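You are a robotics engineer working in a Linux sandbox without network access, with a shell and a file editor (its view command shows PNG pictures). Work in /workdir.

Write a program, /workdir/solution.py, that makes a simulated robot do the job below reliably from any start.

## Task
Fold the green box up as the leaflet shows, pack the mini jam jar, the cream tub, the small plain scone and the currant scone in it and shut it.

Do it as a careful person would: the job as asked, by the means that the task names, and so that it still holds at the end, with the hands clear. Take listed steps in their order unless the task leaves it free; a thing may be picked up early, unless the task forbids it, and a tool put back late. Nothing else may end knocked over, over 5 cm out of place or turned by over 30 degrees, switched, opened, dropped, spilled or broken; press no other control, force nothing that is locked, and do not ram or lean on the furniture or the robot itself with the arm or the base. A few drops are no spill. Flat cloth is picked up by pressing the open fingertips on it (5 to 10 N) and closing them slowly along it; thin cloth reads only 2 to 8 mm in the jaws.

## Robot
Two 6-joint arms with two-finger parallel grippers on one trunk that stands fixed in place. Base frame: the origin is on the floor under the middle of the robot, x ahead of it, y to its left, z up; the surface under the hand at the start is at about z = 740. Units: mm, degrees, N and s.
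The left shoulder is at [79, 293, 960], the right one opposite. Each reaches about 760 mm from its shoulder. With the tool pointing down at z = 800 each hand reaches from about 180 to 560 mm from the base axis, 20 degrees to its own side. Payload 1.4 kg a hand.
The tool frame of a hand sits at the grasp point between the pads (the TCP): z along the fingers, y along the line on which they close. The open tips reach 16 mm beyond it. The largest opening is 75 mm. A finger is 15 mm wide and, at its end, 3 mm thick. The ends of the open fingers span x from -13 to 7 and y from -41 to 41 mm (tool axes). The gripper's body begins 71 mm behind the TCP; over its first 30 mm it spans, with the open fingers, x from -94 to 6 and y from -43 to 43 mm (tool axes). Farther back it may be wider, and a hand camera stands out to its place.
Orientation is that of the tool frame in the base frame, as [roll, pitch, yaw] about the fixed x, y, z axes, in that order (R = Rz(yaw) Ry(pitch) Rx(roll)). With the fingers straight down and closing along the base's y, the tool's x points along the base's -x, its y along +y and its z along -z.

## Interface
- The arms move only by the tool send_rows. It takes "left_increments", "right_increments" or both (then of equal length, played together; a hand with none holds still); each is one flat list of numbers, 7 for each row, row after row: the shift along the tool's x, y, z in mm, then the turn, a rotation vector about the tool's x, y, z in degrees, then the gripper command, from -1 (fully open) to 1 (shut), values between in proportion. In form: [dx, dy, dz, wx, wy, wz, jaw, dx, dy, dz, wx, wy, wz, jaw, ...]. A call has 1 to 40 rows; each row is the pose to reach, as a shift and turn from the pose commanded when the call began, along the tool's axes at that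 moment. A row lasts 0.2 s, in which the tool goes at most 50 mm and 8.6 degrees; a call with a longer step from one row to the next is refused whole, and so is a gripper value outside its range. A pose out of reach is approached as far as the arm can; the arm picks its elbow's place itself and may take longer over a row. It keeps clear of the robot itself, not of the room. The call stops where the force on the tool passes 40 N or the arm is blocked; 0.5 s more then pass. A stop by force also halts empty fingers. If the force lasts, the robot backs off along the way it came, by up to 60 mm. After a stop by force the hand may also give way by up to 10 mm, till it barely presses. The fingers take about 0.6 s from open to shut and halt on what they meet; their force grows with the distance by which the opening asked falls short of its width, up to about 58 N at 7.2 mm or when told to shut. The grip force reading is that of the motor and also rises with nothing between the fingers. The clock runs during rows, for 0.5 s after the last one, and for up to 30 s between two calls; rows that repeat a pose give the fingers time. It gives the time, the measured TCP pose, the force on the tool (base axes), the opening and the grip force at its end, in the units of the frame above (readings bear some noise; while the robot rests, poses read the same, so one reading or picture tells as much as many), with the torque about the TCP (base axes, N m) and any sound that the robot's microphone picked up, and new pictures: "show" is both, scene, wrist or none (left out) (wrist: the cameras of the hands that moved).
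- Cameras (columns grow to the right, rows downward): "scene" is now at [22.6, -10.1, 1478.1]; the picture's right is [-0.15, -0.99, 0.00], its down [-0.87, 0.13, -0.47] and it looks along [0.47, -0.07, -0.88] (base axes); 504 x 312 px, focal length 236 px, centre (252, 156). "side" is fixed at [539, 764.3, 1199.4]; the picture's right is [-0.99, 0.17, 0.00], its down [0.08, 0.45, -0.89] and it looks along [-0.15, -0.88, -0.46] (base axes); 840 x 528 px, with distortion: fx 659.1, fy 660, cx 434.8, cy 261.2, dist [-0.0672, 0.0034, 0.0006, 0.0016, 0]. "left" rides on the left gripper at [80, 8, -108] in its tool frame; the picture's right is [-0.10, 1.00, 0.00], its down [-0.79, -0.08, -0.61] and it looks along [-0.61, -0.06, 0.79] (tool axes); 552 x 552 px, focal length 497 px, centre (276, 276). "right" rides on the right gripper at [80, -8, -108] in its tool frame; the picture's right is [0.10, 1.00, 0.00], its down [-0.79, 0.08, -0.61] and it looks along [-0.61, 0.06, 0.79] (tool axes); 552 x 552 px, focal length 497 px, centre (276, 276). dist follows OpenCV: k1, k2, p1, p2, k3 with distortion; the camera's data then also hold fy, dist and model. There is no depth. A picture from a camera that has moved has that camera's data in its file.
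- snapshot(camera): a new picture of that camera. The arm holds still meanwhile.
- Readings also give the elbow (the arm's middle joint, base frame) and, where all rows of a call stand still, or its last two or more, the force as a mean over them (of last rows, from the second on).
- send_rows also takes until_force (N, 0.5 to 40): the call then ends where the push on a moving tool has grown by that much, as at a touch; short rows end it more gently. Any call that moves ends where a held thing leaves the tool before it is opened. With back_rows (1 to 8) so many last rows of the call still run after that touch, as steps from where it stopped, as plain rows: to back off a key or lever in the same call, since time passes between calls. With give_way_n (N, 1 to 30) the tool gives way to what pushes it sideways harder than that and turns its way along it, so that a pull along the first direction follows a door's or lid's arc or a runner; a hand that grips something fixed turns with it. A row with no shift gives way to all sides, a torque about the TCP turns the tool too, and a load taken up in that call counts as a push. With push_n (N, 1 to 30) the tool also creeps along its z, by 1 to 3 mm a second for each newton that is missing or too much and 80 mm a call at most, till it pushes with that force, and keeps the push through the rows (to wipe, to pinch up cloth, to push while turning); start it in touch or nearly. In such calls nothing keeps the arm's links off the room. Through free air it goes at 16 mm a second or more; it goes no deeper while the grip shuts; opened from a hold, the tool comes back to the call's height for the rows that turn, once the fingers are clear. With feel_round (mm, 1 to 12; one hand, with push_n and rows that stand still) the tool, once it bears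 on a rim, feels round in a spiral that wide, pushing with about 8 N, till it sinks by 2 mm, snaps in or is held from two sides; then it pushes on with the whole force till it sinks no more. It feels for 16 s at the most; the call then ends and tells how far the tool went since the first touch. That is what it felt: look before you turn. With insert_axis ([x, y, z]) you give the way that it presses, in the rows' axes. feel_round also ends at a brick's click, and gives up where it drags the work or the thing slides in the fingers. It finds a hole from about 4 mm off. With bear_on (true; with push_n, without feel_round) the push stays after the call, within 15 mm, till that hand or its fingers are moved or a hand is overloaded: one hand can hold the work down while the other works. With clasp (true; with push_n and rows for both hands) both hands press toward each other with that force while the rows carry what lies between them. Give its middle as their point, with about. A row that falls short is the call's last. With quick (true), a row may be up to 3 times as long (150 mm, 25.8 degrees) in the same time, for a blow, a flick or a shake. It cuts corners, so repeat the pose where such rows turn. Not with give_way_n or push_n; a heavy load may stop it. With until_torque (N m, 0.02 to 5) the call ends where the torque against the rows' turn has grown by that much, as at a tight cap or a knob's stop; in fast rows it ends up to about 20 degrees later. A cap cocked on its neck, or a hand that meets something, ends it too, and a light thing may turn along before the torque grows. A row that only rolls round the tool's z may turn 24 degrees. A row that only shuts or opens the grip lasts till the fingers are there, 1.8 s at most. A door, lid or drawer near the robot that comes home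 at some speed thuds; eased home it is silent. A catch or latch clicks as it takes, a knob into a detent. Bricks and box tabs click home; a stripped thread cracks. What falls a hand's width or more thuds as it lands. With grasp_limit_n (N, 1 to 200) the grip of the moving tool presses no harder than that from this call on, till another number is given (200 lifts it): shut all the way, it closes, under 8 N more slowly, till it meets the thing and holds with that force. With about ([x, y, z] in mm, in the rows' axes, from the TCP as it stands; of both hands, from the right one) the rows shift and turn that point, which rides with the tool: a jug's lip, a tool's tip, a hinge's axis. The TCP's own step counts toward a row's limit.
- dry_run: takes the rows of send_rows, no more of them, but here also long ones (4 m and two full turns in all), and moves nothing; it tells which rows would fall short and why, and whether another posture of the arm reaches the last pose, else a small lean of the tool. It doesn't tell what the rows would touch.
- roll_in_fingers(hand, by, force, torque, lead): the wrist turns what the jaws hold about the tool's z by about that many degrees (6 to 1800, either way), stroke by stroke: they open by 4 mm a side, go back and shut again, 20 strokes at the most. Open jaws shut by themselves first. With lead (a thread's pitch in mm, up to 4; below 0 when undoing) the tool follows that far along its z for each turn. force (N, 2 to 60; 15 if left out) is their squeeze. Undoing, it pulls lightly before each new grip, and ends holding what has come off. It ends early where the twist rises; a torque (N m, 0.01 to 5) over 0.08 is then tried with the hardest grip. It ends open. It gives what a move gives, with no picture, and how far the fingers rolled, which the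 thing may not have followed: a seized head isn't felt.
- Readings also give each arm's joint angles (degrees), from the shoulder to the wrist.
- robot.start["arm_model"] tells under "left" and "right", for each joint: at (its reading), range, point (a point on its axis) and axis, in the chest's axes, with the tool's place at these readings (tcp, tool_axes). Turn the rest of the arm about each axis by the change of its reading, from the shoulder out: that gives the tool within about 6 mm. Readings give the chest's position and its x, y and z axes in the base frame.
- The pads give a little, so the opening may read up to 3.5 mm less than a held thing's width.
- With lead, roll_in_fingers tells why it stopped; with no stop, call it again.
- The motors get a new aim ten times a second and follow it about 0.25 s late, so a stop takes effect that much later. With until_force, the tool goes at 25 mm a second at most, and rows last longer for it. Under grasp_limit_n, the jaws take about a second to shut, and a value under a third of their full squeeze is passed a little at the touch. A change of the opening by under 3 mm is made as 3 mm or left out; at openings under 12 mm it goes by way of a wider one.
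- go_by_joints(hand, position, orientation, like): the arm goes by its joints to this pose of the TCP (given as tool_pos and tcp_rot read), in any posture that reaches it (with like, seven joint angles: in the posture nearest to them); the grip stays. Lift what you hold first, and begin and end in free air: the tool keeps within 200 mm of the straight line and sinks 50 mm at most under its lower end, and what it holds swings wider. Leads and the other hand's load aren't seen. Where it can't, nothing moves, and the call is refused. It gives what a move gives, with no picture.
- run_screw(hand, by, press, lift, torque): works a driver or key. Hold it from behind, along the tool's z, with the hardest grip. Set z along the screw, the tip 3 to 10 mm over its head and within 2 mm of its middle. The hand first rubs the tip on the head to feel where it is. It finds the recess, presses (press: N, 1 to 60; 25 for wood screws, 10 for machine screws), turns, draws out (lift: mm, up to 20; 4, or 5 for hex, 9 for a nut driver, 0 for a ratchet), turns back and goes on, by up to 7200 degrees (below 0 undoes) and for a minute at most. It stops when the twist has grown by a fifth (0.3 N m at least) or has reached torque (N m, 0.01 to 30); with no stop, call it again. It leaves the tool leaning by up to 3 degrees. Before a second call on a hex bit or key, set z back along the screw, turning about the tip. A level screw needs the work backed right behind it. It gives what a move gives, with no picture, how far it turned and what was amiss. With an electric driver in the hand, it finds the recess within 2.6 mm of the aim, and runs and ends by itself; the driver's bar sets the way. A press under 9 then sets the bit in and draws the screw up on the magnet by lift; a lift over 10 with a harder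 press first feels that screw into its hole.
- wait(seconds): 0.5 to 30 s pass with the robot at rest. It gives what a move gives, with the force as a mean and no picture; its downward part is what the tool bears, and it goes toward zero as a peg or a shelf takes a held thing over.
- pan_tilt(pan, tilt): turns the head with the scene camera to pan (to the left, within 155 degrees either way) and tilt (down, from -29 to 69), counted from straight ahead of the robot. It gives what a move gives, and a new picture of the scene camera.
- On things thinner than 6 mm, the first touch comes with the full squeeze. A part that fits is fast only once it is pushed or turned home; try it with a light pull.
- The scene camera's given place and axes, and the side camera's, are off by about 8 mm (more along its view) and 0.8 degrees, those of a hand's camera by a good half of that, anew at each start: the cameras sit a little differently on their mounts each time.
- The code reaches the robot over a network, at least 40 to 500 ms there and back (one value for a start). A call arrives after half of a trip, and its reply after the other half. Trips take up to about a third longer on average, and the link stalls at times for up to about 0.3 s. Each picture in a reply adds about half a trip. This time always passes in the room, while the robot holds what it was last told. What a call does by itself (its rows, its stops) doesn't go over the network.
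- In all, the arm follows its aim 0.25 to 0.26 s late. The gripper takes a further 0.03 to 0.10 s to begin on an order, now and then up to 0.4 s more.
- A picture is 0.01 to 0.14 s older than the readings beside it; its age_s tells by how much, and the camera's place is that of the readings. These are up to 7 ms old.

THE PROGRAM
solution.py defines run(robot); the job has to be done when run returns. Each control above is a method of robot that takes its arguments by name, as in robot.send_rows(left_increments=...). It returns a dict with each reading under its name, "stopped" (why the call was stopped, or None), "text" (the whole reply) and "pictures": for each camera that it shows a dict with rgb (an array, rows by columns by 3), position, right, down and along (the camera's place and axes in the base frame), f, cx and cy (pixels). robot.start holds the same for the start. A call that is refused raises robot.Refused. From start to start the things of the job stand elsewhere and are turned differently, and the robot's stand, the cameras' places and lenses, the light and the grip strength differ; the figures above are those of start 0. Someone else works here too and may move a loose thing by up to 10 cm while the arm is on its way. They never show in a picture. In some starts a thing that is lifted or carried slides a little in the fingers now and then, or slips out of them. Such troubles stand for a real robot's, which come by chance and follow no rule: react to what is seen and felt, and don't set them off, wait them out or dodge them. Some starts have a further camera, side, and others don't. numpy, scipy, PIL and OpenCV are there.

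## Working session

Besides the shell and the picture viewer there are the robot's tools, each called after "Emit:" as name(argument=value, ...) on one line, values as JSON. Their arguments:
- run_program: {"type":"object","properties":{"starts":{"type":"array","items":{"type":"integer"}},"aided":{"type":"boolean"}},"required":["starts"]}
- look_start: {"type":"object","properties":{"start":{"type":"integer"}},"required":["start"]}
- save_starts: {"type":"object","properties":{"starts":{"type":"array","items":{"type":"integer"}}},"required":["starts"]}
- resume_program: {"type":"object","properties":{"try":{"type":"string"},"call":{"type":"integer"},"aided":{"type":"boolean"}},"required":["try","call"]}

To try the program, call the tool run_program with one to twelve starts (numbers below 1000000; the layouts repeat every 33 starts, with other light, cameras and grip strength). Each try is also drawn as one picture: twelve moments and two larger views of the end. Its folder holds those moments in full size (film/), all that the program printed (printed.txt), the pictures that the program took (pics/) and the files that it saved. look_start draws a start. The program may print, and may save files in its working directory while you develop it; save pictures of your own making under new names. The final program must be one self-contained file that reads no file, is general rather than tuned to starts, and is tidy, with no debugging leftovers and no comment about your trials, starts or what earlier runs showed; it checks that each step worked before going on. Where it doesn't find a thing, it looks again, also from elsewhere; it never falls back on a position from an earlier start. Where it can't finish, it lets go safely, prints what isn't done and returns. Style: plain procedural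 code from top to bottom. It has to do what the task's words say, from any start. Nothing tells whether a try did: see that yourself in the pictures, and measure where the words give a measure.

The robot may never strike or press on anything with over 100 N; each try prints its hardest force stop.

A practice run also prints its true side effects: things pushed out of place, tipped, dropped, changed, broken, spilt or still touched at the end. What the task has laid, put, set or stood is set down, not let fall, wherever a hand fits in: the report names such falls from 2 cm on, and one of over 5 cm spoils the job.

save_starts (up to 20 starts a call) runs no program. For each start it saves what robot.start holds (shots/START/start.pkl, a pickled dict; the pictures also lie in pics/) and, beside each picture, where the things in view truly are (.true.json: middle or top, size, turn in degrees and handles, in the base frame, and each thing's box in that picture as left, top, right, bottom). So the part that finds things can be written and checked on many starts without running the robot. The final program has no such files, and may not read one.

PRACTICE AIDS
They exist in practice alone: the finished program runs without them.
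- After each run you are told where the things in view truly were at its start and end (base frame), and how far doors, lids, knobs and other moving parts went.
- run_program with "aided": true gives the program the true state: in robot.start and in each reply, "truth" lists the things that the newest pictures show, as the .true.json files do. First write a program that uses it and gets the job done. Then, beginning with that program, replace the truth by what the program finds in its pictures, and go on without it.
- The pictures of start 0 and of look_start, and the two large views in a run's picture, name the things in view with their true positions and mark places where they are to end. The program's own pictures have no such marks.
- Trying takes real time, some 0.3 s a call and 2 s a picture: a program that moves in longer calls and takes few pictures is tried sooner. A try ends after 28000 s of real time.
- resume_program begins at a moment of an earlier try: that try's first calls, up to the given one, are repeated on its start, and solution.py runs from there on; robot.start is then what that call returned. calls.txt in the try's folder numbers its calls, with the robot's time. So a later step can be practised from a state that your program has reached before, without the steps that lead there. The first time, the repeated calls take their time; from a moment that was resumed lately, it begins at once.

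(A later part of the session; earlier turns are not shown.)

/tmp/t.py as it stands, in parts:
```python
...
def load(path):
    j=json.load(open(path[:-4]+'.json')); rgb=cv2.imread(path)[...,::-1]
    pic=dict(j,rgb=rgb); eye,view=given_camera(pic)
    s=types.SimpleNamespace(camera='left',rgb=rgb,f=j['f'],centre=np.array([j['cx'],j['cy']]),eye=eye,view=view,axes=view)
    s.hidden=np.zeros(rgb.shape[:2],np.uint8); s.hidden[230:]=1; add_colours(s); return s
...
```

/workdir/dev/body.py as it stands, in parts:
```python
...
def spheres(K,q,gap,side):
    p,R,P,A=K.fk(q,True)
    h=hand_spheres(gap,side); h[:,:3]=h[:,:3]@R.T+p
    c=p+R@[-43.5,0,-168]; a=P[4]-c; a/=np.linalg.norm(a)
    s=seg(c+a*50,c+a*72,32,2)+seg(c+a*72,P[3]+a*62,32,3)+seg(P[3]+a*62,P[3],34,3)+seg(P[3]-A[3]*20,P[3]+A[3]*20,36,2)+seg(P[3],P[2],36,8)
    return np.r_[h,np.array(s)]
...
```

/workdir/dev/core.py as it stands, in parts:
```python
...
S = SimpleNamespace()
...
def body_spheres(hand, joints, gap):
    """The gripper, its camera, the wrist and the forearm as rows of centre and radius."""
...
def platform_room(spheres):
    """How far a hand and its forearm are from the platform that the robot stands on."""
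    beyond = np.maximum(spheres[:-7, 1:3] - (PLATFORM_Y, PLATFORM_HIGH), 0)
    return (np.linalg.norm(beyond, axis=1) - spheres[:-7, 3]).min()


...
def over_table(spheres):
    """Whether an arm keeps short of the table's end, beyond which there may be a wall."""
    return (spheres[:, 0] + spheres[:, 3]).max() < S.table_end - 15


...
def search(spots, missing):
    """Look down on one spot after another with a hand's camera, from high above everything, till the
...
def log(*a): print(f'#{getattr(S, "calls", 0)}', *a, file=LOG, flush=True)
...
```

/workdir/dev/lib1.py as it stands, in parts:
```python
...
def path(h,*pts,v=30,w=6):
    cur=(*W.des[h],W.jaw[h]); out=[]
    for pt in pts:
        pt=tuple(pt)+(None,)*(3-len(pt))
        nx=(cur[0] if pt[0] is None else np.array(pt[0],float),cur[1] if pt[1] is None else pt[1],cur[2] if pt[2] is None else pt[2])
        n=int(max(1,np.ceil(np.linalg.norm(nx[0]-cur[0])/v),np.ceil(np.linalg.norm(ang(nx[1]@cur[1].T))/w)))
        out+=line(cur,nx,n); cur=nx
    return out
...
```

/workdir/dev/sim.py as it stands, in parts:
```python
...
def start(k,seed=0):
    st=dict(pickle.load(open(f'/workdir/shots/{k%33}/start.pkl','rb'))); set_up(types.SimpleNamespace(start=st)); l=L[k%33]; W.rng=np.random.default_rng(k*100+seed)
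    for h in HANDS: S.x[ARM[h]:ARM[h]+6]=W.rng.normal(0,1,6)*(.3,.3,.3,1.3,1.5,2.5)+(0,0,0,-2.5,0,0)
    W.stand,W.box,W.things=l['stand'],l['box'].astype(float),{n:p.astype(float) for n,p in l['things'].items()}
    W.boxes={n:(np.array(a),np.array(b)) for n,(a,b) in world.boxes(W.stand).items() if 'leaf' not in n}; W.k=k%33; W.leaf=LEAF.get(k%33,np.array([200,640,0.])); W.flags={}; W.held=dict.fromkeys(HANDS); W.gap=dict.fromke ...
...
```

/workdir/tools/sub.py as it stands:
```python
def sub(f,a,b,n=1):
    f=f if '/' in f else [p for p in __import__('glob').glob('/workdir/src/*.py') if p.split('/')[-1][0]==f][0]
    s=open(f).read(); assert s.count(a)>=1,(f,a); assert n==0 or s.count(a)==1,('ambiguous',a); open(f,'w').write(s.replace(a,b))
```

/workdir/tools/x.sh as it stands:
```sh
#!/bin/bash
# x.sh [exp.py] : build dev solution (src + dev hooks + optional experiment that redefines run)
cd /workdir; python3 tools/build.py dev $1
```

```bash
cd /workdir && cat tools/events.py; python3 - <<'E'
import glob,re,numpy as np
for d in sorted(glob.glob('runs/*_start*')):
    n=int(d[5:8])
    if n<100: continue
    try: L=open(d+'/log.txt').read().split('\n')
    except: continue
    pos={}; picks=0; held=None
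    for l in L:
        m=re.match(r'#(\d+) spotted (\{.*\})',l)
        new={}
        if m:
            for a,x,y in re.findall(r"'([a-z ]+)': array\(\[ *(-?\d+)\., *(-?\d+)\.\]\)",m[2]): new[a]=np.array([float(x),float(y)])
        m2=re.match(r'#(\d+) close ([a-z ]+) \[array.*\] \[array\(\[ *(-?[\d.]+), *(-?[\d.]+) *\]',l)
        if m2: new[m2[2]]=np.array([float(m2[3]),float(m2[4])])
        m3=re.match(r'#(\d+) park ([a-z ]+) \[ *(-?[\d.]+) +(-?[\d.]+)',l)
        if m3: pos[m3[2]]=np.array([float(m3[3]),float(m3[4])]); held=None
        if ' closed ' in l and l.split()[1]=='closed': picks+=1; held=' '.join(l.split()[2:4])
        if l.split()[1:2]==['put']: held=None
        for a,p in new.items():
            if a in pos and np.linalg.norm(p-pos[a])>25: print(d[5:],l.split()[0],'picks',picks,a,pos[a].round(),'->',p.round(),(p-pos[a]).round(),'close' if m2 else '')
            pos[a]=p
E
```

```text
import sys,glob,re,numpy as np
for pat in sys.argv[1:]:
  for f in sorted(glob.glob(f'/workdir/runs/{pat}_*/log.txt')):
    out=[]
    for l in open(f):
        n=l.split()[0] if l.split() else ''
        if ' aligned ' in l:
            v=np.array(re.search(r'\[([^\]]*)\]',l)[1].split(),float)
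            if np.hypot(*v[:2])>22 or abs(v[2])>7: out.append(f'{n} box{v.round().tolist()}')
        if ' close ' in l:
            m=re.search(r'close (.*?) \[(?:array\(\[([^\]]*)\]\))?',l)
            if not m[2]: out.append(f'{n} gone {m[1]}')
            elif np.linalg.norm(np.array(m[2].split(','),float))>14: out.append(f'{n} off {m[1]} {m[2]}')
        if ' STOP ' in l: out.append(f'{n} STOP {l.split()[2]} '+('slip' if 'left the tool' in l else 'force' if '40 N' in l else 'blocked' if 'blocked' in l else 'short'))
        if 'FAILED' in l: out.append(l.strip()[:120])
        if ' filled ' in l and float(l.split()[-1])<.8: out.append(l.strip()[:18])
    print(f.split('/')[-2],'; '.join(out))
100_start378 #373 picks 7 first scone [-267.  638.] -> [-301.  706.] [-34.  68.] 
101_start450 #52 picks 1 jar [387. 296.] -> [436. 361.] [49. 65.] 
101_start458 #39 picks 0 jar [265. 362.] -> [201. 351.] [-64. -11.] 
102_start660 #81 picks 3 second scone [-280.  570.] -> [-292.  481.] [-12. -89.] 
102_start664 #333 picks 4 jar [412. 380.] -> [460. 365.] [ 48. -15.] 
102_start670 #369 picks 5 first scone [-667.  340.] -> [-589.  309.] [ 78. -31.] 
107_start682 #52 picks 1 first scone [-357.  416.] -> [-388.  463.] [-31.  48.] 
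113_start683 #62 picks 2 first scone [-330.  624.] -> [-250.  396.] [  81. -227.] close
114_start683 #62 picks 2 first scone [-330.  623.] -> [-249.  396.] [  81. -227.] close
114_start683 #86 picks 3 second scone [-435.  633.] -> [-400.  378.] [  36. -256.] close
114_start683 #99 picks 4 first scone [-249.  396.] -> [-331.  604.] [-82. 208.] close
114_start683 #111 picks 5 second scone [-400.  378.] -> [-421.  562.] [-21. 184.] close
114_start683 #123 picks 6 first scone [-331.  604.] -> [-250.  399.] [  82. -204.] close
114_start683 #135 picks 7 second scone [-421.  562.] -> [-401.  378.] [  20. -183.] close
114_start683 #148 picks 8 first scone [-250.  399.] -> [-330.  602.] [-80. 202.] close
114_start683 #161 picks 9 second scone [-401.  378.] -> [-419.  562.] [-18. 184.] close
114_start683 #173 picks 10 first scone [-330.  602.] -> [-248.  396.] [  82. -206.] close
114_start683 #198 picks 12 first scone [-248.  396.] -> [-330.  602.] [-81. 207.] close
114_start683 #222 picks 14 first scone [-330.  602.] -> [-249.  399.] [  81. -203.] close
114_start683 #234 picks 15 second scone [-419.  562.] -> [-400.  378.] [  19. -184.] close
114_start683 #247 picks 16 first scone [-249.  399.] -> [-330.  600.] [-81. 202.] close
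114_start683 #260 picks 17 second scone [-400.  378.] -> [-419.  560.] [-19. 182.] close
114_start683 #272 picks 18 first scone [-330.  600.] -> [-250.  398.] [  80. -203.] close
114_start683 #284 picks 19 second scone [-419.  560.] -> [-400.  377.] [  20. -183.] close
114_start683 #297 picks 20 first scone [-250.  398.] -> [-329.  603.] [-79. 205.] close
114_start683 #309 picks 21 second scone [-400.  377.] -> [-421.  563.] [-21. 186.] close
114_start683 #321 picks 22 first scone [-329.  603.] -> [-248.  400.] [  80. -202.] close
114_start683 #346 picks 24 first scone [-248.  400.] -> [-331.  601.] [-82. 201.] close
114_start683 #371 picks 26 first scone [-331.  601.] -> [-247.  402.] [  84. -199.] close
114_start683 #383 picks 27 second scone [-419.  565.] -> [-400.  375.] [  19. -189.] close
114_start683 #396 picks 28 first scone [-247.  402.] -> [-329.  601.] [-82. 199.] close
114_start683 #408 picks 29 second scone [-400.  375.] -> [-419.  563.] [-20. 188.] close
114_start683 #420 picks 30 first scone [-329.  601.] -> [-250.  397.] [  78. -204.] close
114_start683 #432 picks 31 second scone [-419.  563.] -> [-398.  378.] [  21. -185.] close
114_start683 #445 picks 32 first scone [-250.  397.] -> [-330.  604.] [-79. 207.] close
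114_start683 #458 picks 33 second scone [-398.  378.] -> [-418.  559.] [-20. 181.] close
114_start683 #470 picks 34 first scone [-330.  604.] -> [-249.  397.] [  81. -207.] close
114_start683 #482 picks 35 second scone [-418.  559.] -> [-398.  377.] [  21. -182.] close
114_start683 #495 picks 36 first scone [-249.  397.] -> [-332.  602.] [-84. 205.] close
114_start683 #507 picks 37 second scone [-398.  377.] -> [-420.  564.] [-22. 186.] close
114_start683 #519 picks 38 first scone [-332.  602.] -> [-249.  396.] [  83. -207.] close
114_start683 #531 picks 39 second scone [-420.  564.] -> [-398.  380.] [  22. -184.] close
115_start685 #37 picks 0 first scone [-333.  327.] -> [-335.  390.] [-2. 63.] 
115_start687 #40 picks 0 tub [280. 478.] -> [285. 409.] [  5. -70.] 
115_start689 #93 picks 4 tub [428. 304.] -> [-71. 226.] [-499.  -78.] 
115_start711 #380 picks 6 first scone [-445.  636.] -> [-445.  579.] [ -0. -57.] 
115_start716 #352 picks 4 second scone [-480.  677.] -> [-537.  665.] [-57. -12.] 
116_start683 #66 picks 0 first scone [-330.  623.] -> [-249.  398.] [  81. -225.] close
116_start683 #80 picks 0 second scone [-436.  632.] -> [-398.  375.] [  38. -257.] close
116_start683 #95 picks 0 first scone [-249.  398.] -> [-330.  603.] [-80. 205.] close
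116_start683 #109 picks 0 second scone [-398.  375.] -> [-419.  561.] [-21. 186.] close
116_start683 #124 picks 0 first scone [-330.  603.] -> [-249.  399.] [  81. -204.] close
116_start683 #139 picks 0 second scone [-419.  561.] -> [-400.  380.] [  19. -181.] close
116_start683 #154 picks 0 first scone [-249.  399.] -> [-332.  602.] [-83. 203.] close
116_start683 #169 picks 0 second scone [-400.  380.] -> [-419.  563.] [-18. 183.] close
116_start683 #183 picks 0 first scone [-332.  602.] -> [-250.  398.] [  81. -204.] close
116_start683 #197 picks 0 second scone [-419.  563.] -> [-401.  378.] [  18. -186.] close
116_start683 #212 picks 0 first scone [-250.  398.] -> [-331.  602.] [-81. 205.] close
116_start683 #226 picks 0 second scone [-401.  378.] -> [-420.  560.] [-19. 182.] close
116_start683 #240 picks 0 first scone [-331.  602.] -> [-249.  401.] [  82. -201.] close
116_start683 #254 picks 0 second scone [-420.  560.] -> [-400.  378.] [  19. -183.] close
116_start683 #269 picks 0 first scone [-249.  401.] -> [-332.  598.] [-83. 197.] close
116_start683 #286 picks 0 second scone [-400.  378.] -> [-420.  563.] [-20. 185.] close
116_start683 #300 picks 0 first scone [-332.  598.] -> [-249.  397.] [  83. -201.] close
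116_start683 #314 picks 0 second scone [-420.  563.] -> [-401.  379.] [  20. -184.] close
116_start683 #329 picks 0 first scone [-249.  397.] -> [-331.  602.] [-83. 206.] close
116_start683 #343 picks 0 second scone [-401.  379.] -> [-420.  563.] [-19. 184.] close
116_start683 #357 picks 0 first scone [-331.  602.] -> [-250.  399.] [  82. -203.] close
116_start683 #372 picks 0 second scone [-420.  563.] -> [-400.  380.] [  20. -183.] close
116_start683 #387 picks 0 first scone [-250.  399.] -> [-330.  602.] [-81. 203.] close
116_start683 #402 picks 0 second scone [-400.  380.] -> [-419.  562.] [-19. 182.] close
116_start683 #416 picks 0 first scone [-330.  602.] -> [-249.  396.] [  81. -206.] close
116_start683 #430 picks 0 second scone [-419.  562.] -> [-401.  377.] [  18. -185.] close
116_start683 #446 picks 0 first scone [-249.  396.] -> [-332.  603.] [-82. 206.] close
116_start683 #461 picks 0 second scone [-401.  377.] -> [-419.  561.] [-19. 183.] close
116_start683 #471 picks 0 first scone [-332.  603.] -> [-250.  397.] [  82. -206.] close
116_start683 #485 picks 0 second scone [-419.  561.] -> [-403.  385.] [  16. -176.] close
116_start683 #500 picks 0 first scone [-250.  397.] -> [-332.  603.] [-81. 206.] close
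116_start683 #529 picks 0 first scone [-332.  603.] -> [-250.  399.] [  82. -203.] close
117_start2113 #379 picks 3 second scone [-393.  654.] -> [-383.  561.] [ 10. -93.] 
117_start2120 #368 picks 5 second scone [-254.  637.] -> [-181.  584.] [ 73. -53.] 
117_start683 #53 picks 1 jar [175. 504.] -> [ 88. 540.] [-87.  36.] 
117_start689 #401 picks 4 first scone [-519.  638.] -> [-484.  402.] [  35. -236.] 
119_start788 #40 picks 0 first scone [-430.  283.] -> [-347.  237.] [ 83. -46.] 
119_start788 #438 picks 6 jar [271. 358.] -> [-34. 355.] [-305.   -3.] 
120_start2200 #51 picks 1 first scone [-364.  410.] -> [-384.  464.] [-20.  54.] 
120_start2201 #39 picks 0 tub [151. 433.] -> [103. 480.] [-48.  47.] 
120_start2202 #330 picks 4 jar [451. 532.] -> [512. 566.] [61. 34.] 
120_start683 #40 picks 0 tub [145. 433.] -> [221. 439.] [76.  6.] 
120_start722 #73 picks 2 second scone [-18. 359.] -> [-74. 316.] [-56. -43.] 
124_start2210 #333 picks 4 jar [411. 335.] -> [325. 374.] [-86.  39.] 
124_start2212 #438 picks 5 jar [417. 410.] -> [336. 459.] [-81.  49.] 
124_start664 #355 picks 4 tub [419. 485.] -> [350. 556.] [-69.  71.] 
```

```bash
cd /workdir && python3 - <<'E'
import glob,pickle,re,numpy as np
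L=pickle.load(open('dev/layouts.pkl','rb'))
out=[]
for f in sorted(glob.glob('runs/1[012]*_start*/cal.pkl')):
    k=int(re.search(r'start(\d+)',f)[1])%33
    try: d=pickle.load(open(f,'rb'))
    except Exception as e: continue
    if 'table_end' in d: out.append((L[k]['stand'][0]+1160,d['table_end']-(L[k]['stand'][0]+1160),k))
out=np.array(sorted(out)); print(len(out)); 
for w in np.unique(out[:,0]): print(w,out[out[:,0]==w][:,1], out[out[:,0]==w][0,2])
E
```

```text
82
540.0 [-36. -32. -32. -32. -30. -28. -28. -28. -24. -24. -24. -24. -24. -24.
 -24. -24. -20. -20. -20. -20. -20. -20. -20. -20. -12. -12. -12. -12.
 -12.] 29.0
590.0 [-22. -22. -22. -22. -22. -18. -18. -18. -18. -18. -14. -14. -14. -14.
 -10.  -6.  -6.] 1.0
640.0 [-72. -68. -68. -24. -24. -24. -24. -20. -20. -20. -16. -16. -16. -12.
 -12.  -8.  -8.] 6.0
690.0 [-48. -44. -40. -30. -26. -22. -22. -22. -22. -22. -18. -18. -14. -10.
 -10.] 2.0
740.0 [-60. -48. -44. -44.] 16.0
```

```bash
cd /workdir && python3 - <<'E'
import sys; sys.path.insert(0,'tools')
from sub import sub
sub('f','''def over_table(spheres):
    """Whether an arm keeps short of the table's end, beyond which there may be a wall."""
    return (spheres[:, 0] + spheres[:, 3]).max() < S.table_end - 15
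''','''def end_room(spheres):
    """How far an arm keeps short of the table's end, beyond which there may be a wall."""
    return S.table_end - (spheres[:, 0] + spheres[:, 3]).max()
''')
sub('f','''margin > 7 and over_table(body_spheres(hand, joints, 75)):''','''margin > 7 and end_room(body_spheres(hand, joints, 75)) > 15:''')
sub('f','''    if platform_room(spheres) < 12 or not over_table(spheres):
''','''    if platform_room(spheres) < 12 or end_room(spheres) < -10:
''')
sub('f','''    return sum(max((spheres[:len(gap), 3] - gap).max(), 0) for gap in gaps)
''','''    return sum(max((spheres[:len(gap), 3] - gap).max(), 0) for gap in gaps) + 2 * max(15 - end_room(spheres), 0)
''')
E
tools/x.sh; cat tools/build.py | head -30; (timeout 500 python3 dev/t_mc.py 3 18 29 21 20 17 > view/mc.txt 2>&1; grep -v "carries\|bend\|card " view/mc.txt | cut -c1-230 | head -120)
```

```text
"""build.py dev [exp.py] -> dev/core.py + solution.py (with hooks) ; build.py final -> clean solution.py"""
import glob,sys
src=''.join(open(f).read() for f in sorted(glob.glob('/workdir/src/*.py')))
if sys.argv[1]=='final':
    open('/workdir/solution.py','w').write(''.join(l for l in src.splitlines(True) if '#DEV' not in l).rstrip()+'\n')
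else:
    src+='\n'+open('/workdir/dev/devtools.py').read(); open('/workdir/dev/core.py','w').write(src)
    open('/workdir/solution.py','w').write(src+'\n'+(open(sys.argv[2]).read() if len(sys.argv)>2 else ''))
3 site [(0, 388, 0), (-70, 388, 0), (-70, 400, 0), (-70, 400, 0), [38, 47]] drags 3 parks 6 rows 4216 calls 260 
    wall grip/bring 14 ('wall', [502, 366, 30, -78, -50, -10])
    wall carry/bring 14 ('wall', [502, 366, 40, -78, -50, -10])
18 site [(0, 388, 0), (-95, 388, 0), (-105, 400, 0), (-105, 400, 0), [45, 44]] drags 3 parks 7 rows 4120 calls 289 
   FAILED the first scone cannot be moved out of the way {'jar': [458.0, 405.0], 'tub': [282.0, 479.0], 'first scone': [-341.0, 775.0], 'second scone': [-401.0, 657.0]}
21 site [(75, 378, 0), (75, 388, 0), (45, 395, -10), (45, 400, 0), [27, 59]] drags 4 parks 6 rows 4274 calls 265 
    rack pick/travel 5 ('rack gable', [-345, 518, 150, 26, 1, -10])
29 site [(-145, 378, 0), (-175, 388, 0), (-240, 385, -20), (-240, 395, 0), [59, 27]] drags 8 parks 8 rows 4963 calls 293 
   FAILED the first scone cannot be moved out of the way {'jar': [203.0, 392.0], 'tub': [413.0, 274.0], 'first scone': [-543.0, 746.0], 'second scone': [412.0, 365.0]}
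    rack pick/grip 4 ('rack rack', [-515, 566, 12, 92, 47, 2])
20 site [(0, 388, 0), (-60, 388, 0), (-65, 400, 0), (-65, 400, 0), [39, 49]] drags 4 parks 4 rows 4102 calls 265 
17 site [(0, 388, 0), (-75, 388, 0), (-80, 400, 0), (-80, 400, 0), [39, 45]] drags 3 parks 4 rows 4081 calls 272 
```

```bash
cd /workdir; tools/x.sh
```

```text
(no output)
```

Emit:
run_program(starts=[2207,2216,2217,2218,2219,2220,2221,2222,2223,2224,2225,2226], aided=true)

```text
start 2207: the program ran to its end; ended at 1176 s after 534 calls; force stops 0; side effects: none; picture: runs/134_start2207/film.png
truly, at the start (base frame, mm): green box middle [471.0, 192.0, 742.0], turned -47.0 degrees; mini jam jar middle [352.0, -271.0, 761.0], turned -131.0 degrees; green box inside top [474.0, 195.0, 744.0], turned -47.0 degrees; cream tub middle [219.0, 62.0, 757.0], turned 8.0 degrees; small plain scone middle [273.0, 431.0, 758.0], turned -168.0 degrees; currant scone middle [447.0, 449.0, 758.0], turned 175.0 degrees; green box left inner wall middle [329.0, 345.0, 742.0], turned to 0.1 degrees (shut 90.0, open 0.0); green box left wall top middle [353.0, 319.0, 742.0], turned to 0.1 degrees (shut 90.0, open 0.0); green box left outer wall middle [378.0, 292.0, 742.0], turned to 0.2 degrees (shut 90.0, open 0.0); green box left front ear middle [316.0, 222.0, 742.0], turned to -0.0 degrees (shut 90.0, open 0.0); green box left back ear middle [453.0, 349.0, 742.0], turned to 0.2 degrees (shut 90.0, open 0.0); striped candy cane middle [299.0, 534.0, 786.0], turned -90.0 degrees; green box front wall middle [402.0, 128.0, 743.0], turned to 0.0 degrees (shut 90.0, open 0.0); gingerbread chimney middle [399.0, 537.0, 784.0], turned -90.0 degrees; green box right front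 ear middle [490.0, 35.0, 744.0], turned to 1.2 degrees (shut 90.0, open 0.0); pointed fir biscuit middle [349.0, 572.0, 791.0], turned -90.0 degrees
truly, at the end (base frame, mm): green box middle [377.0, 164.0, 741.0], turned -89.0 degrees; mini jam jar middle [357.0, 119.0, 764.0], turned -139.0 degrees; green box inside top [381.0, 164.0, 743.0], turned -89.0 degrees; cream tub middle [404.0, 145.0, 760.0], turned -147.0 degrees; small plain scone middle [397.0, 211.0, 761.0], turned 136.0 degrees; currant scone middle [356.0, 182.0, 761.0], turned 82.0 degrees; striped candy cane middle [299.0, 534.0, 786.0], turned -90.0 degrees; green box left wall top middle [375.0, 264.0, 808.0], turned to 82.1 degrees (shut 90.0, open 0.0); gingerbread chimney middle [399.0, 537.0, 784.0], turned -90.0 degrees; pointed fir biscuit middle [349.0, 572.0, 791.0], turned -90.0 degrees; green box left front ear middle [341.0, 263.0, 774.0], turned to 89.6 degrees (shut 90.0, open 0.0); green box left outer wall middle [375.0, 267.0, 775.0], turned to 89.6 degrees (shut 90.0, open 0.0); green box left lid wing middle [376.0, 256.0, 781.0], turned to 90.8 degrees (shut 90.0, open 0.0); green box left inner wall middle [375.0, 260.0, 776.0], turned to 97.2 degrees (shut 90.0, open 0.0); gingerbread fence middle [299.0, 618.0, 770.0], turned -90.0 degrees; green box left back ear middle [408.0, 265.0, 773.0], turned to 89.6 degrees (shut 90.0, open 0.0)
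truly, parts that move: green box left inner wall turns from 90 (shut) to 0 (open) degrees: 0.1 at the start, 0 to 107.7 on the way, 97.2 at the end; green box left wall top turns from 90 (shut) to 0 (open) degrees: 0.1 at the start, 0 to 99.4 on the way, 82.1 at the end; green box left outer wall turns from 90 (shut) to 0 (open) degrees: 0.2 at the start, -0.1 to 90.4 on the way, 89.6 at the end; green box left front ear turns from 90 (shut) to 0 (open) degrees: -0 at the start, -72.7 to 172 on the way, 89.6 at the end; green box left back ear turns from 90 (shut) to 0 (open) degrees: 0.2 at the start, 0.2 to 172 on the way, 89.6 at the end; green box front wall turns from 90 (shut) to 0 (open) degrees: 0 at the start, 0 to 159.7 on the way, 89.3 at the end; green box right front ear turns from 90 (shut) to 0 (open) degrees: 1.2 at the start, -72.7 to 172 on the way, 89.5 at the end; green box back wall turns from 90 (shut) to 0 (open) degrees: 0.1 at the start, -0.1 to 92.2 on the way, 91.1 at the end

start 2216: the program ran to its end; ended at 1072 s after 484 calls; force stops 0; side effects: none; picture: runs/134_start2216/film.png
truly, at the start (base frame, mm): green box middle [424.0, -45.0, 741.0], turned -93.0 degrees; mini jam jar middle [596.0, -234.0, 761.0], turned 9.0 degrees; green box inside top [428.0, -45.0, 743.0], turned -93.0 degrees; cream tub middle [608.0, -349.0, 757.0], turned -147.0 degrees; small plain scone middle [475.0, 287.0, 758.0], turned -122.0 degrees; currant scone middle [633.0, 294.0, 758.0], turned 71.0 degrees; striped candy cane middle [399.0, 384.0, 786.0], turned -90.0 degrees; gingerbread fence middle [399.0, 468.0, 770.0], turned -90.0 degrees; red door biscuit middle [399.0, 551.0, 777.0], turned -90.0 degrees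; pointed fir biscuit middle [449.0, 422.0, 791.0], turned -90.0 degrees; flat-topped fir biscuit middle [449.0, 518.0, 785.0], turned -90.0 degrees; gingerbread side wall middle [499.0, 501.0, 784.0], turned -90.0 degrees; gingerbread chimney middle [499.0, 387.0, 784.0], turned -90.0 degrees; slotted biscuit stand middle [499.0, 470.0, 751.0], turned -90.0 degrees; gingerbread roof panel middle [549.0, 470.0, 798.0], turned -90.0 degrees; green box right inner wall middle [413.0, -254.0, 741.0], turned to 0.0 degrees (shut 90.0, open 0.0)
truly, at the end (base frame, mm): green box middle [393.0, -32.0, 741.0], turned -89.0 degrees; mini jam jar middle [414.0, -50.0, 764.0], turned 1.0 degrees; green box inside top [397.0, -32.0, 743.0], turned -89.0 degrees; cream tub middle [369.0, -77.0, 760.0], turned -143.0 degrees; small plain scone middle [417.0, 15.0, 761.0], turned -119.0 degrees; currant scone middle [367.0, -15.0, 761.0], turned 72.0 degrees; striped candy cane middle [399.0, 384.0, 786.0], turned -90.0 degrees; gingerbread fence middle [399.0, 468.0, 770.0], turned -90.0 degrees; pointed fir biscuit middle [449.0, 422.0, 791.0], turned -90.0 degrees; red door biscuit middle [399.0, 551.0, 777.0], turned -90.0 degrees; flat-topped fir biscuit middle [449.0, 518.0, 785.0], turned -90.0 degrees; gingerbread chimney middle [499.0, 387.0, 784.0], turned -90.0 degrees; gingerbread side wall middle [499.0, 501.0, 784.0], turned -90.0 degrees; slotted biscuit stand middle [499.0, 470.0, 751.0], turned -90.0 degrees; gingerbread roof panel middle [549.0, 470.0, 798.0], turned -90.0 degrees; green box right wall top middle [394.0, -132.0, 808.0], turned to 82.4 degrees (shut 90.0, open 0.0)
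truly, parts that move: green box right inner wall turns from 90 (shut) to 0 (open) degrees: 0 at the start, -0.1 to 105.7 on the way, 97 at the end; green box right wall top turns from 90 (shut) to 0 (open) degrees: 0 at the start, 0 to 99.8 on the way, 82.4 at the end; green box front wall turns from 90 (shut) to 0 (open) degrees: 0 at the start, 0 to 160.3 on the way, 89.2 at the end; green box left front ear turns from 90 (shut) to 0 (open) degrees: -0 at the start, -74.6 to 172 on the way, 89.6 at the end; green box right front ear turns from 90 (shut) to 0 (open) degrees: -0 at the start, -74.6 to 172 on the way, 89.5 at the end; green box left outer wall turns from 90 (shut) to 0 (open) degrees: 0 at the start, 0 to 90.4 on the way, 89.6 at the end; green box back wall turns from 90 (shut) to 0 (open) degrees: -0 at the start, -0 to 91.1 on the way, 91.1 at the end; green box right outer wall turns from 90 (shut) to 0 (open) degrees: 0 at the start, 0 to 90.4 on the way, 89.6 at the end

start 2217: the program ran to its end; ended at 934 s after 481 calls; force stops 0; side effects: none; picture: runs/134_start2217/film.png
truly, at the start (base frame, mm): green box middle [392.0, 68.0, 741.0], turned -65.0 degrees; mini jam jar middle [389.0, -235.0, 761.0], turned -72.0 degrees; green box inside top [396.0, 70.0, 743.0], turned -65.0 degrees; cream tub middle [402.0, -354.0, 757.0], turned 17.0 degrees; small plain scone middle [439.0, 351.0, 758.0], turned -115.0 degrees; currant scone middle [547.0, 378.0, 758.0], turned 37.0 degrees; striped candy cane middle [299.0, 484.0, 786.0], turned -90.0 degrees; pointed fir biscuit middle [349.0, 522.0, 791.0], turned -90.0 degrees; gingerbread fence middle [299.0, 568.0, 770.0], turned -90.0 degrees; flat-topped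 fir biscuit middle [349.0, 618.0, 785.0], turned -90.0 degrees; gingerbread side wall middle [399.0, 601.0, 784.0], turned -90.0 degrees; gingerbread chimney middle [399.0, 487.0, 784.0], turned -90.0 degrees; red door biscuit middle [299.0, 651.0, 777.0], turned -90.0 degrees; gingerbread roof panel middle [449.0, 570.0, 798.0], turned -90.0 degrees; slotted biscuit stand middle [399.0, 570.0, 751.0], turned -90.0 degrees; green box right front ear middle [361.0, -87.0, 741.0], turned to -0.0 degrees (shut 90.0, open 0.0)
truly, at the end (base frame, mm): green box middle [392.0, 1.0, 741.0], turned -92.0 degrees; mini jam jar middle [416.0, 40.0, 764.0], turned -80.0 degrees; green box inside top [396.0, 0.0, 743.0], turned -92.0 degrees; cream tub middle [415.0, -18.0, 760.0], turned 50.0 degrees; small plain scone middle [369.0, 20.0, 761.0], turned -125.0 degrees; currant scone middle [367.0, -40.0, 761.0], turned -70.0 degrees; striped candy cane middle [299.0, 484.0, 786.0], turned -90.0 degrees; gingerbread chimney middle [399.0, 487.0, 784.0], turned -90.0 degrees; pointed fir biscuit middle [349.0, 522.0, 791.0], turned -90.0 degrees; gingerbread fence middle [299.0, 568.0, 770.0], turned -90.0 degrees; gingerbread roof panel middle [449.0, 570.0, 798.0], turned -90.0 degrees; gingerbread side wall middle [399.0, 601.0, 784.0], turned -90.0 degrees; flat-topped fir biscuit middle [349.0, 618.0, 785.0], turned -90.0 degrees; slotted biscuit stand middle [399.0, 570.0, 751.0], turned -90.0 degrees; red door biscuit middle [299.0, 651.0, 777.0], turned -90.0 degrees; doorway gable middle [499.0, 570.0, 815.0], turned -90.0 degrees
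truly, parts that move: green box right front ear turns from 90 (shut) to 0 (open) degrees: -0 at the start, -73.4 to 172 on the way, 89.5 at the end; green box front wall turns from 90 (shut) to 0 (open) degrees: 0 at the start, 0 to 160 on the way, 89.2 at the end; green box right outer wall turns from 90 (shut) to 0 (open) degrees: 0 at the start, -0.1 to 90.4 on the way, 89.6 at the end; green box right wall top turns from 90 (shut) to 0 (open) degrees: 0 at the start, 0 to 98.3 on the way, 81.9 at the end; green box right inner wall turns from 90 (shut) to 0 (open) degrees: 0 at the start, 0 to 103.5 on the way, 97.4 at the end; green box right back ear turns from 90 (shut) to 0 (open) degrees: 0 at the start, 0 to 172 on the way, 89.6 at the end; green box left inner wall turns from 90 (shut) to 0 (open) degrees: 0 at the start, 0 to 111.3 on the way, 98 at the end; green box left wall top turns from 90 (shut) to 0 (open) degrees: 0 at the start, 0 to 98.5 on the way, 81.3 at the end

start 2218: the program ran to its end; ended at 1240 s after 503 calls; force stops 1, the hardest at 40 N; side effects: none; picture: runs/134_start2218/film.png
truly, at the start (base frame, mm): green box middle [416.0, 97.0, 741.0], turned -112.0 degrees; mini jam jar middle [472.0, -298.0, 761.0], turned 115.0 degrees; green box inside top [420.0, 96.0, 743.0], turned -112.0 degrees; cream tub middle [471.0, -214.0, 757.0], turned 47.0 degrees; small plain scone middle [753.0, 254.0, 758.0], turned -155.0 degrees; currant scone middle [519.0, 331.0, 760.0], turned -151.0 degrees; green box right inner wall middle [336.0, -95.0, 741.0], turned to 0.0 degrees (shut 90.0, open 0.0); green box right wall top middle [350.0, -62.0, 741.0], turned to 0.0 degrees (shut 90.0, open 0.0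); green box right outer wall middle [364.0, -29.0, 741.0], turned to 0.0 degrees (shut 90.0, open 0.0); green box right front ear middle [281.0, 15.0, 741.0], turned to -0.0 degrees (shut 90.0, open 0.0); striped candy cane middle [399.0, 434.0, 786.0], turned -90.0 degrees; green box right back ear middle [453.0, -56.0, 741.0], turned to 0.0 degrees (shut 90.0, open 0.0); gingerbread fence middle [399.0, 518.0, 770.0], turned -90.0 degrees; red door biscuit middle [399.0, 601.0, 777.0], turned -90.0 degrees; pointed fir biscuit middle [449.0, 472.0, 791.0], turned -90.0 degrees; flat-topped fir biscuit middle [449.0, 568.0, 785.0], turned -90.0 degrees
truly, at the end (base frame, mm): green box middle [387.0, 9.0, 741.0], turned -90.0 degrees; mini jam jar middle [411.0, -11.0, 764.0], turned 124.0 degrees; green box inside top [391.0, 9.0, 743.0], turned -90.0 degrees; cream tub middle [408.0, 50.0, 760.0], turned 38.0 degrees; small plain scone middle [362.0, 26.0, 761.0], turned -152.0 degrees; currant scone middle [362.0, -34.0, 761.0], turned -156.0 degrees; striped candy cane middle [399.0, 434.0, 786.0], turned -90.0 degrees; gingerbread fence middle [399.0, 518.0, 770.0], turned -90.0 degrees; pointed fir biscuit middle [449.0, 472.0, 791.0], turned -90.0 degrees; gingerbread chimney middle [499.0, 437.0, 784.0], turned -90.0 degrees; red door biscuit middle [399.0, 601.0, 777.0], turned -90.0 degrees; flat-topped fir biscuit middle [449.0, 568.0, 785.0], turned -90.0 degrees; gingerbread side wall middle [499.0, 551.0, 784.0], turned -90.0 degrees; slotted biscuit stand middle [499.0, 520.0, 751.0], turned -90.0 degrees; gingerbread roof panel middle [549.0, 520.0, 798.0], turned -90.0 degrees; green box left wall top middle [387.0, 109.0, 808.0], turned to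 80.6 degrees (shut 90.0, open 0.0)
truly, parts that move: green box right inner wall turns from 90 (shut) to 0 (open) degrees: 0 at the start, -0.4 to 104.3 on the way, 95.8 at the end; green box right wall top turns from 90 (shut) to 0 (open) degrees: 0 at the start, -0.5 to 98.3 on the way, 83.6 at the end; green box right outer wall turns from 90 (shut) to 0 (open) degrees: 0 at the start, -0.1 to 90.4 on the way, 89.6 at the end; green box right front ear turns from 90 (shut) to 0 (open) degrees: -0 at the start, -75.1 to 172 on the way, 89.5 at the end; green box right back ear turns from 90 (shut) to 0 (open) degrees: 0 at the start, 0 to 172 on the way, 89.6 at the end; green box right lid wing turns from 90 (shut) to 0 (open) degrees: 0 at the start, 0 to 172 on the way, 92.2 at the end; green box left front ear turns from 90 (shut) to 0 (open) degrees: -0 at the start, -75.1 to 172 on the way, 89.6 at the end; green box front wall turns from 90 (shut) to 0 (open) degrees: 0 at the start, 0 to 160.4 on the way, 89.2 at the end

start 2219: the program ran to its end; ended at 969 s after 458 calls; force stops 0; side effects: none; picture: runs/134_start2219/film.png
truly, at the start (base frame, mm): green box middle [389.0, 12.0, 741.0], turned -64.0 degrees; mini jam jar middle [333.0, -405.0, 761.0], turned 57.0 degrees; green box inside top [393.0, 14.0, 743.0], turned -64.0 degrees; cream tub middle [532.0, -333.0, 757.0], turned 112.0 degrees; small plain scone middle [568.0, 296.0, 758.0], turned 69.0 degrees; currant scone middle [421.0, 262.0, 758.0], turned 127.0 degrees; green box left outer wall middle [330.0, 135.0, 741.0], turned to 0.0 degrees (shut 90.0, open 0.0); green box right front ear middle [360.0, -143.0, 741.0], turned to -0.0 degrees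 (shut 90.0, open 0.0); green box left wall top middle [314.0, 168.0, 741.0], turned to 0.0 degrees (shut 90.0, open 0.0); green box left front ear middle [250.0, 87.0, 741.0], turned to -0.0 degrees (shut 90.0, open 0.0); green box left inner wall middle [299.0, 200.0, 741.0], turned to 0.0 degrees (shut 90.0, open 0.0); green box left back ear middle [418.0, 167.0, 741.0], turned to 0.0 degrees (shut 90.0, open 0.0); green box right wall top middle [464.0, -144.0, 741.0], turned to 0.0 degrees (shut 90.0, open 0.0); green box right outer wall middle [448.0, -111.0, 741.0], turned to 0.0 degrees (shut 90.0, open 0.0); green box right inner wall middle [480.0, -176.0, 741.0], turned to 0.0 degrees (shut 90.0, open 0.0); green box front wall middle [304.0, -29.0, 741.0], turned to 0.0 degrees (shut 90.0, open 0.0)
truly, at the end (base frame, mm): green box middle [395.0, 6.0, 741.0], turned -90.0 degrees; mini jam jar middle [374.0, -40.0, 764.0], turned 75.0 degrees; green box inside top [399.0, 6.0, 743.0], turned -90.0 degrees; cream tub middle [417.0, 52.0, 760.0], turned 120.0 degrees; small plain scone middle [372.0, 23.0, 761.0], turned 67.0 degrees; currant scone middle [416.0, -11.0, 761.0], turned 133.0 degrees; striped candy cane middle [349.0, 434.0, 786.0], turned -90.0 degrees; pointed fir biscuit middle [399.0, 472.0, 791.0], turned -90.0 degrees; gingerbread fence middle [349.0, 518.0, 770.0], turned -90.0 degrees; gingerbread chimney middle [449.0, 437.0, 784.0], turned -90.0 degrees; flat-topped fir biscuit middle [399.0, 568.0, 785.0], turned -90.0 degrees; red door biscuit middle [349.0, 601.0, 777.0], turned -90.0 degrees; gingerbread side wall middle [449.0, 551.0, 784.0], turned -90.0 degrees; gingerbread roof panel middle [499.0, 520.0, 798.0],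 turned -90.0 degrees; slotted biscuit stand middle [449.0, 520.0, 751.0], turned -90.0 degrees; doorway gable middle [549.0, 520.0, 815.0], turned -90.0 degrees
truly, parts that move: green box left outer wall turns from 90 (shut) to 0 (open) degrees: 0 at the start, 0 to 90.4 on the way, 89.6 at the end; green box right front ear turns from 90 (shut) to 0 (open) degrees: -0 at the start, -74.5 to 172 on the way, 89.5 at the end; green box left wall top turns from 90 (shut) to 0 (open) degrees: 0 at the start, 0 to 98.5 on the way, 82.5 at the end; green box left front ear turns from 90 (shut) to 0 (open) degrees: -0 at the start, -74.5 to 172 on the way, 89.5 at the end; green box left inner wall turns from 90 (shut) to 0 (open) degrees: 0 at the start, 0 to 105.5 on the way, 96.8 at the end; green box left back ear turns from 90 (shut) to 0 (open) degrees: 0 at the start, -1.2 to 170.1 on the way, 89.6 at the end; green box right wall top turns from 90 (shut) to 0 (open) degrees: 0 at the start, -0.3 to 98.4 on the way, 82 at the end; green box right outer wall turns from 90 (shut) to 0 (open) degrees: 0 at the start, 0 to 90.4 on the way, 89.6 at the end

start 2220: the program ran to its end; ended at 1009 s after 462 calls; force stops 1, the hardest at 40 N; side effects: none; picture: runs/134_start2220/film.png
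truly, at the start (base frame, mm): green box middle [369.0, 68.0, 741.0], turned -87.0 degrees; mini jam jar middle [497.0, -440.0, 761.0], turned 75.0 degrees; green box inside top [373.0, 68.0, 743.0], turned -87.0 degrees; cream tub middle [461.0, -287.0, 757.0], turned 24.0 degrees; small plain scone middle [526.0, 155.0, 761.0], turned 69.0 degrees; currant scone middle [483.0, 289.0, 758.0], turned -28.0 degrees; striped candy cane middle [299.0, 384.0, 786.0], turned -90.0 degrees; green box right front ear middle [281.0, -64.0, 742.0], turned to -0.0 degrees (shut 90.0, open 0.0); green box right wall top middle [377.0, -105.0, 741.0], turned to -0.0 degrees (shut 90.0, open 0.0); green box right inner wall middle [378.0, -140.0, 741.0], turned to 0.0 degrees (shut 90.0, open 0.0); green box right outer wall middle [375.0, -68.0, 741.0], turned to -0.0 degrees (shut 90.0, open 0.0); gingerbread fence middle [299.0, 468.0, 770.0], turned -90.0 degrees; pointed fir biscuit middle [349.0, 422.0, 791.0], turned -90.0 degrees; flat-topped fir biscuit middle [349.0, 518.0, 785.0], turned -90.0 degrees; red door biscuit middle [299.0, 551.0, 777.0], turned -90.0 degrees; gingerbread side wall middle [399.0, 501.0, 784.0], turned -90.0 degrees
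truly, at the end (base frame, mm): green box middle [391.0, -31.0, 741.0], turned -90.0 degrees; mini jam jar middle [414.0, -53.0, 764.0], turned 94.0 degrees; green box inside top [395.0, -31.0, 743.0], turned -90.0 degrees; cream tub middle [424.0, 11.0, 760.0], turned 31.0 degrees; small plain scone middle [382.0, -15.0, 761.0], turned 88.0 degrees; currant scone middle [369.0, -73.0, 761.0], turned -27.0 degrees; striped candy cane middle [299.0, 384.0, 786.0], turned -90.0 degrees; pointed fir biscuit middle [349.0, 422.0, 791.0], turned -90.0 degrees; gingerbread fence middle [299.0, 468.0, 770.0], turned -90.0 degrees; gingerbread chimney middle [399.0, 387.0, 784.0], turned -90.0 degrees; flat-topped fir biscuit middle [349.0, 518.0, 785.0], turned -90.0 degrees; gingerbread side wall middle [399.0, 501.0, 784.0], turned -90.0 degrees; red door biscuit middle [299.0, 551.0, 777.0], turned -90.0 degrees; gingerbread roof panel middle [449.0, 470.0, 798.0], turned -90.0 degrees; slotted biscuit stand middle [399.0, 470.0, 751.0], turned -90.0 degrees; doorway gable middle [499.0, 470.0, 815.0], turned -90.0 degrees
truly, parts that move: green box right front ear turns from 90 (shut) to 0 (open) degrees: -0 at the start, -58.4 to 172 on the way, 89.5 at the end; green box right wall top turns from 90 (shut) to 0 (open) degrees: -0 at the start, -0.1 to 98.6 on the way, 81.7 at the end; green box right inner wall turns from 90 (shut) to 0 (open) degrees: 0 at the start, -0.1 to 108.9 on the way, 97.6 at the end; green box right outer wall turns from 90 (shut) to 0 (open) degrees: -0 at the start, -0 to 90.4 on the way, 89.6 at the end; green box right back ear turns from 90 (shut) to 0 (open) degrees: 0 at the start, 0 to 172 on the way, 89.6 at the end; green box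 front wall turns from 90 (shut) to 0 (open) degrees: 0 at the start, 0 to 155.8 on the way, 89.3 at the end; green box back wall turns from 90 (shut) to 0 (open) degrees: -0 at the start, -0 to 91.1 on the way, 91.1 at the end; green box left outer wall turns from 90 (shut) to 0 (open) degrees: 0 at the start, 0 to 90.4 on the way, 89.6 at the end

start 2221: the program ran to its end; ended at 949 s after 477 calls; force stops 0; side effects: none; picture: runs/134_start2221/film.png
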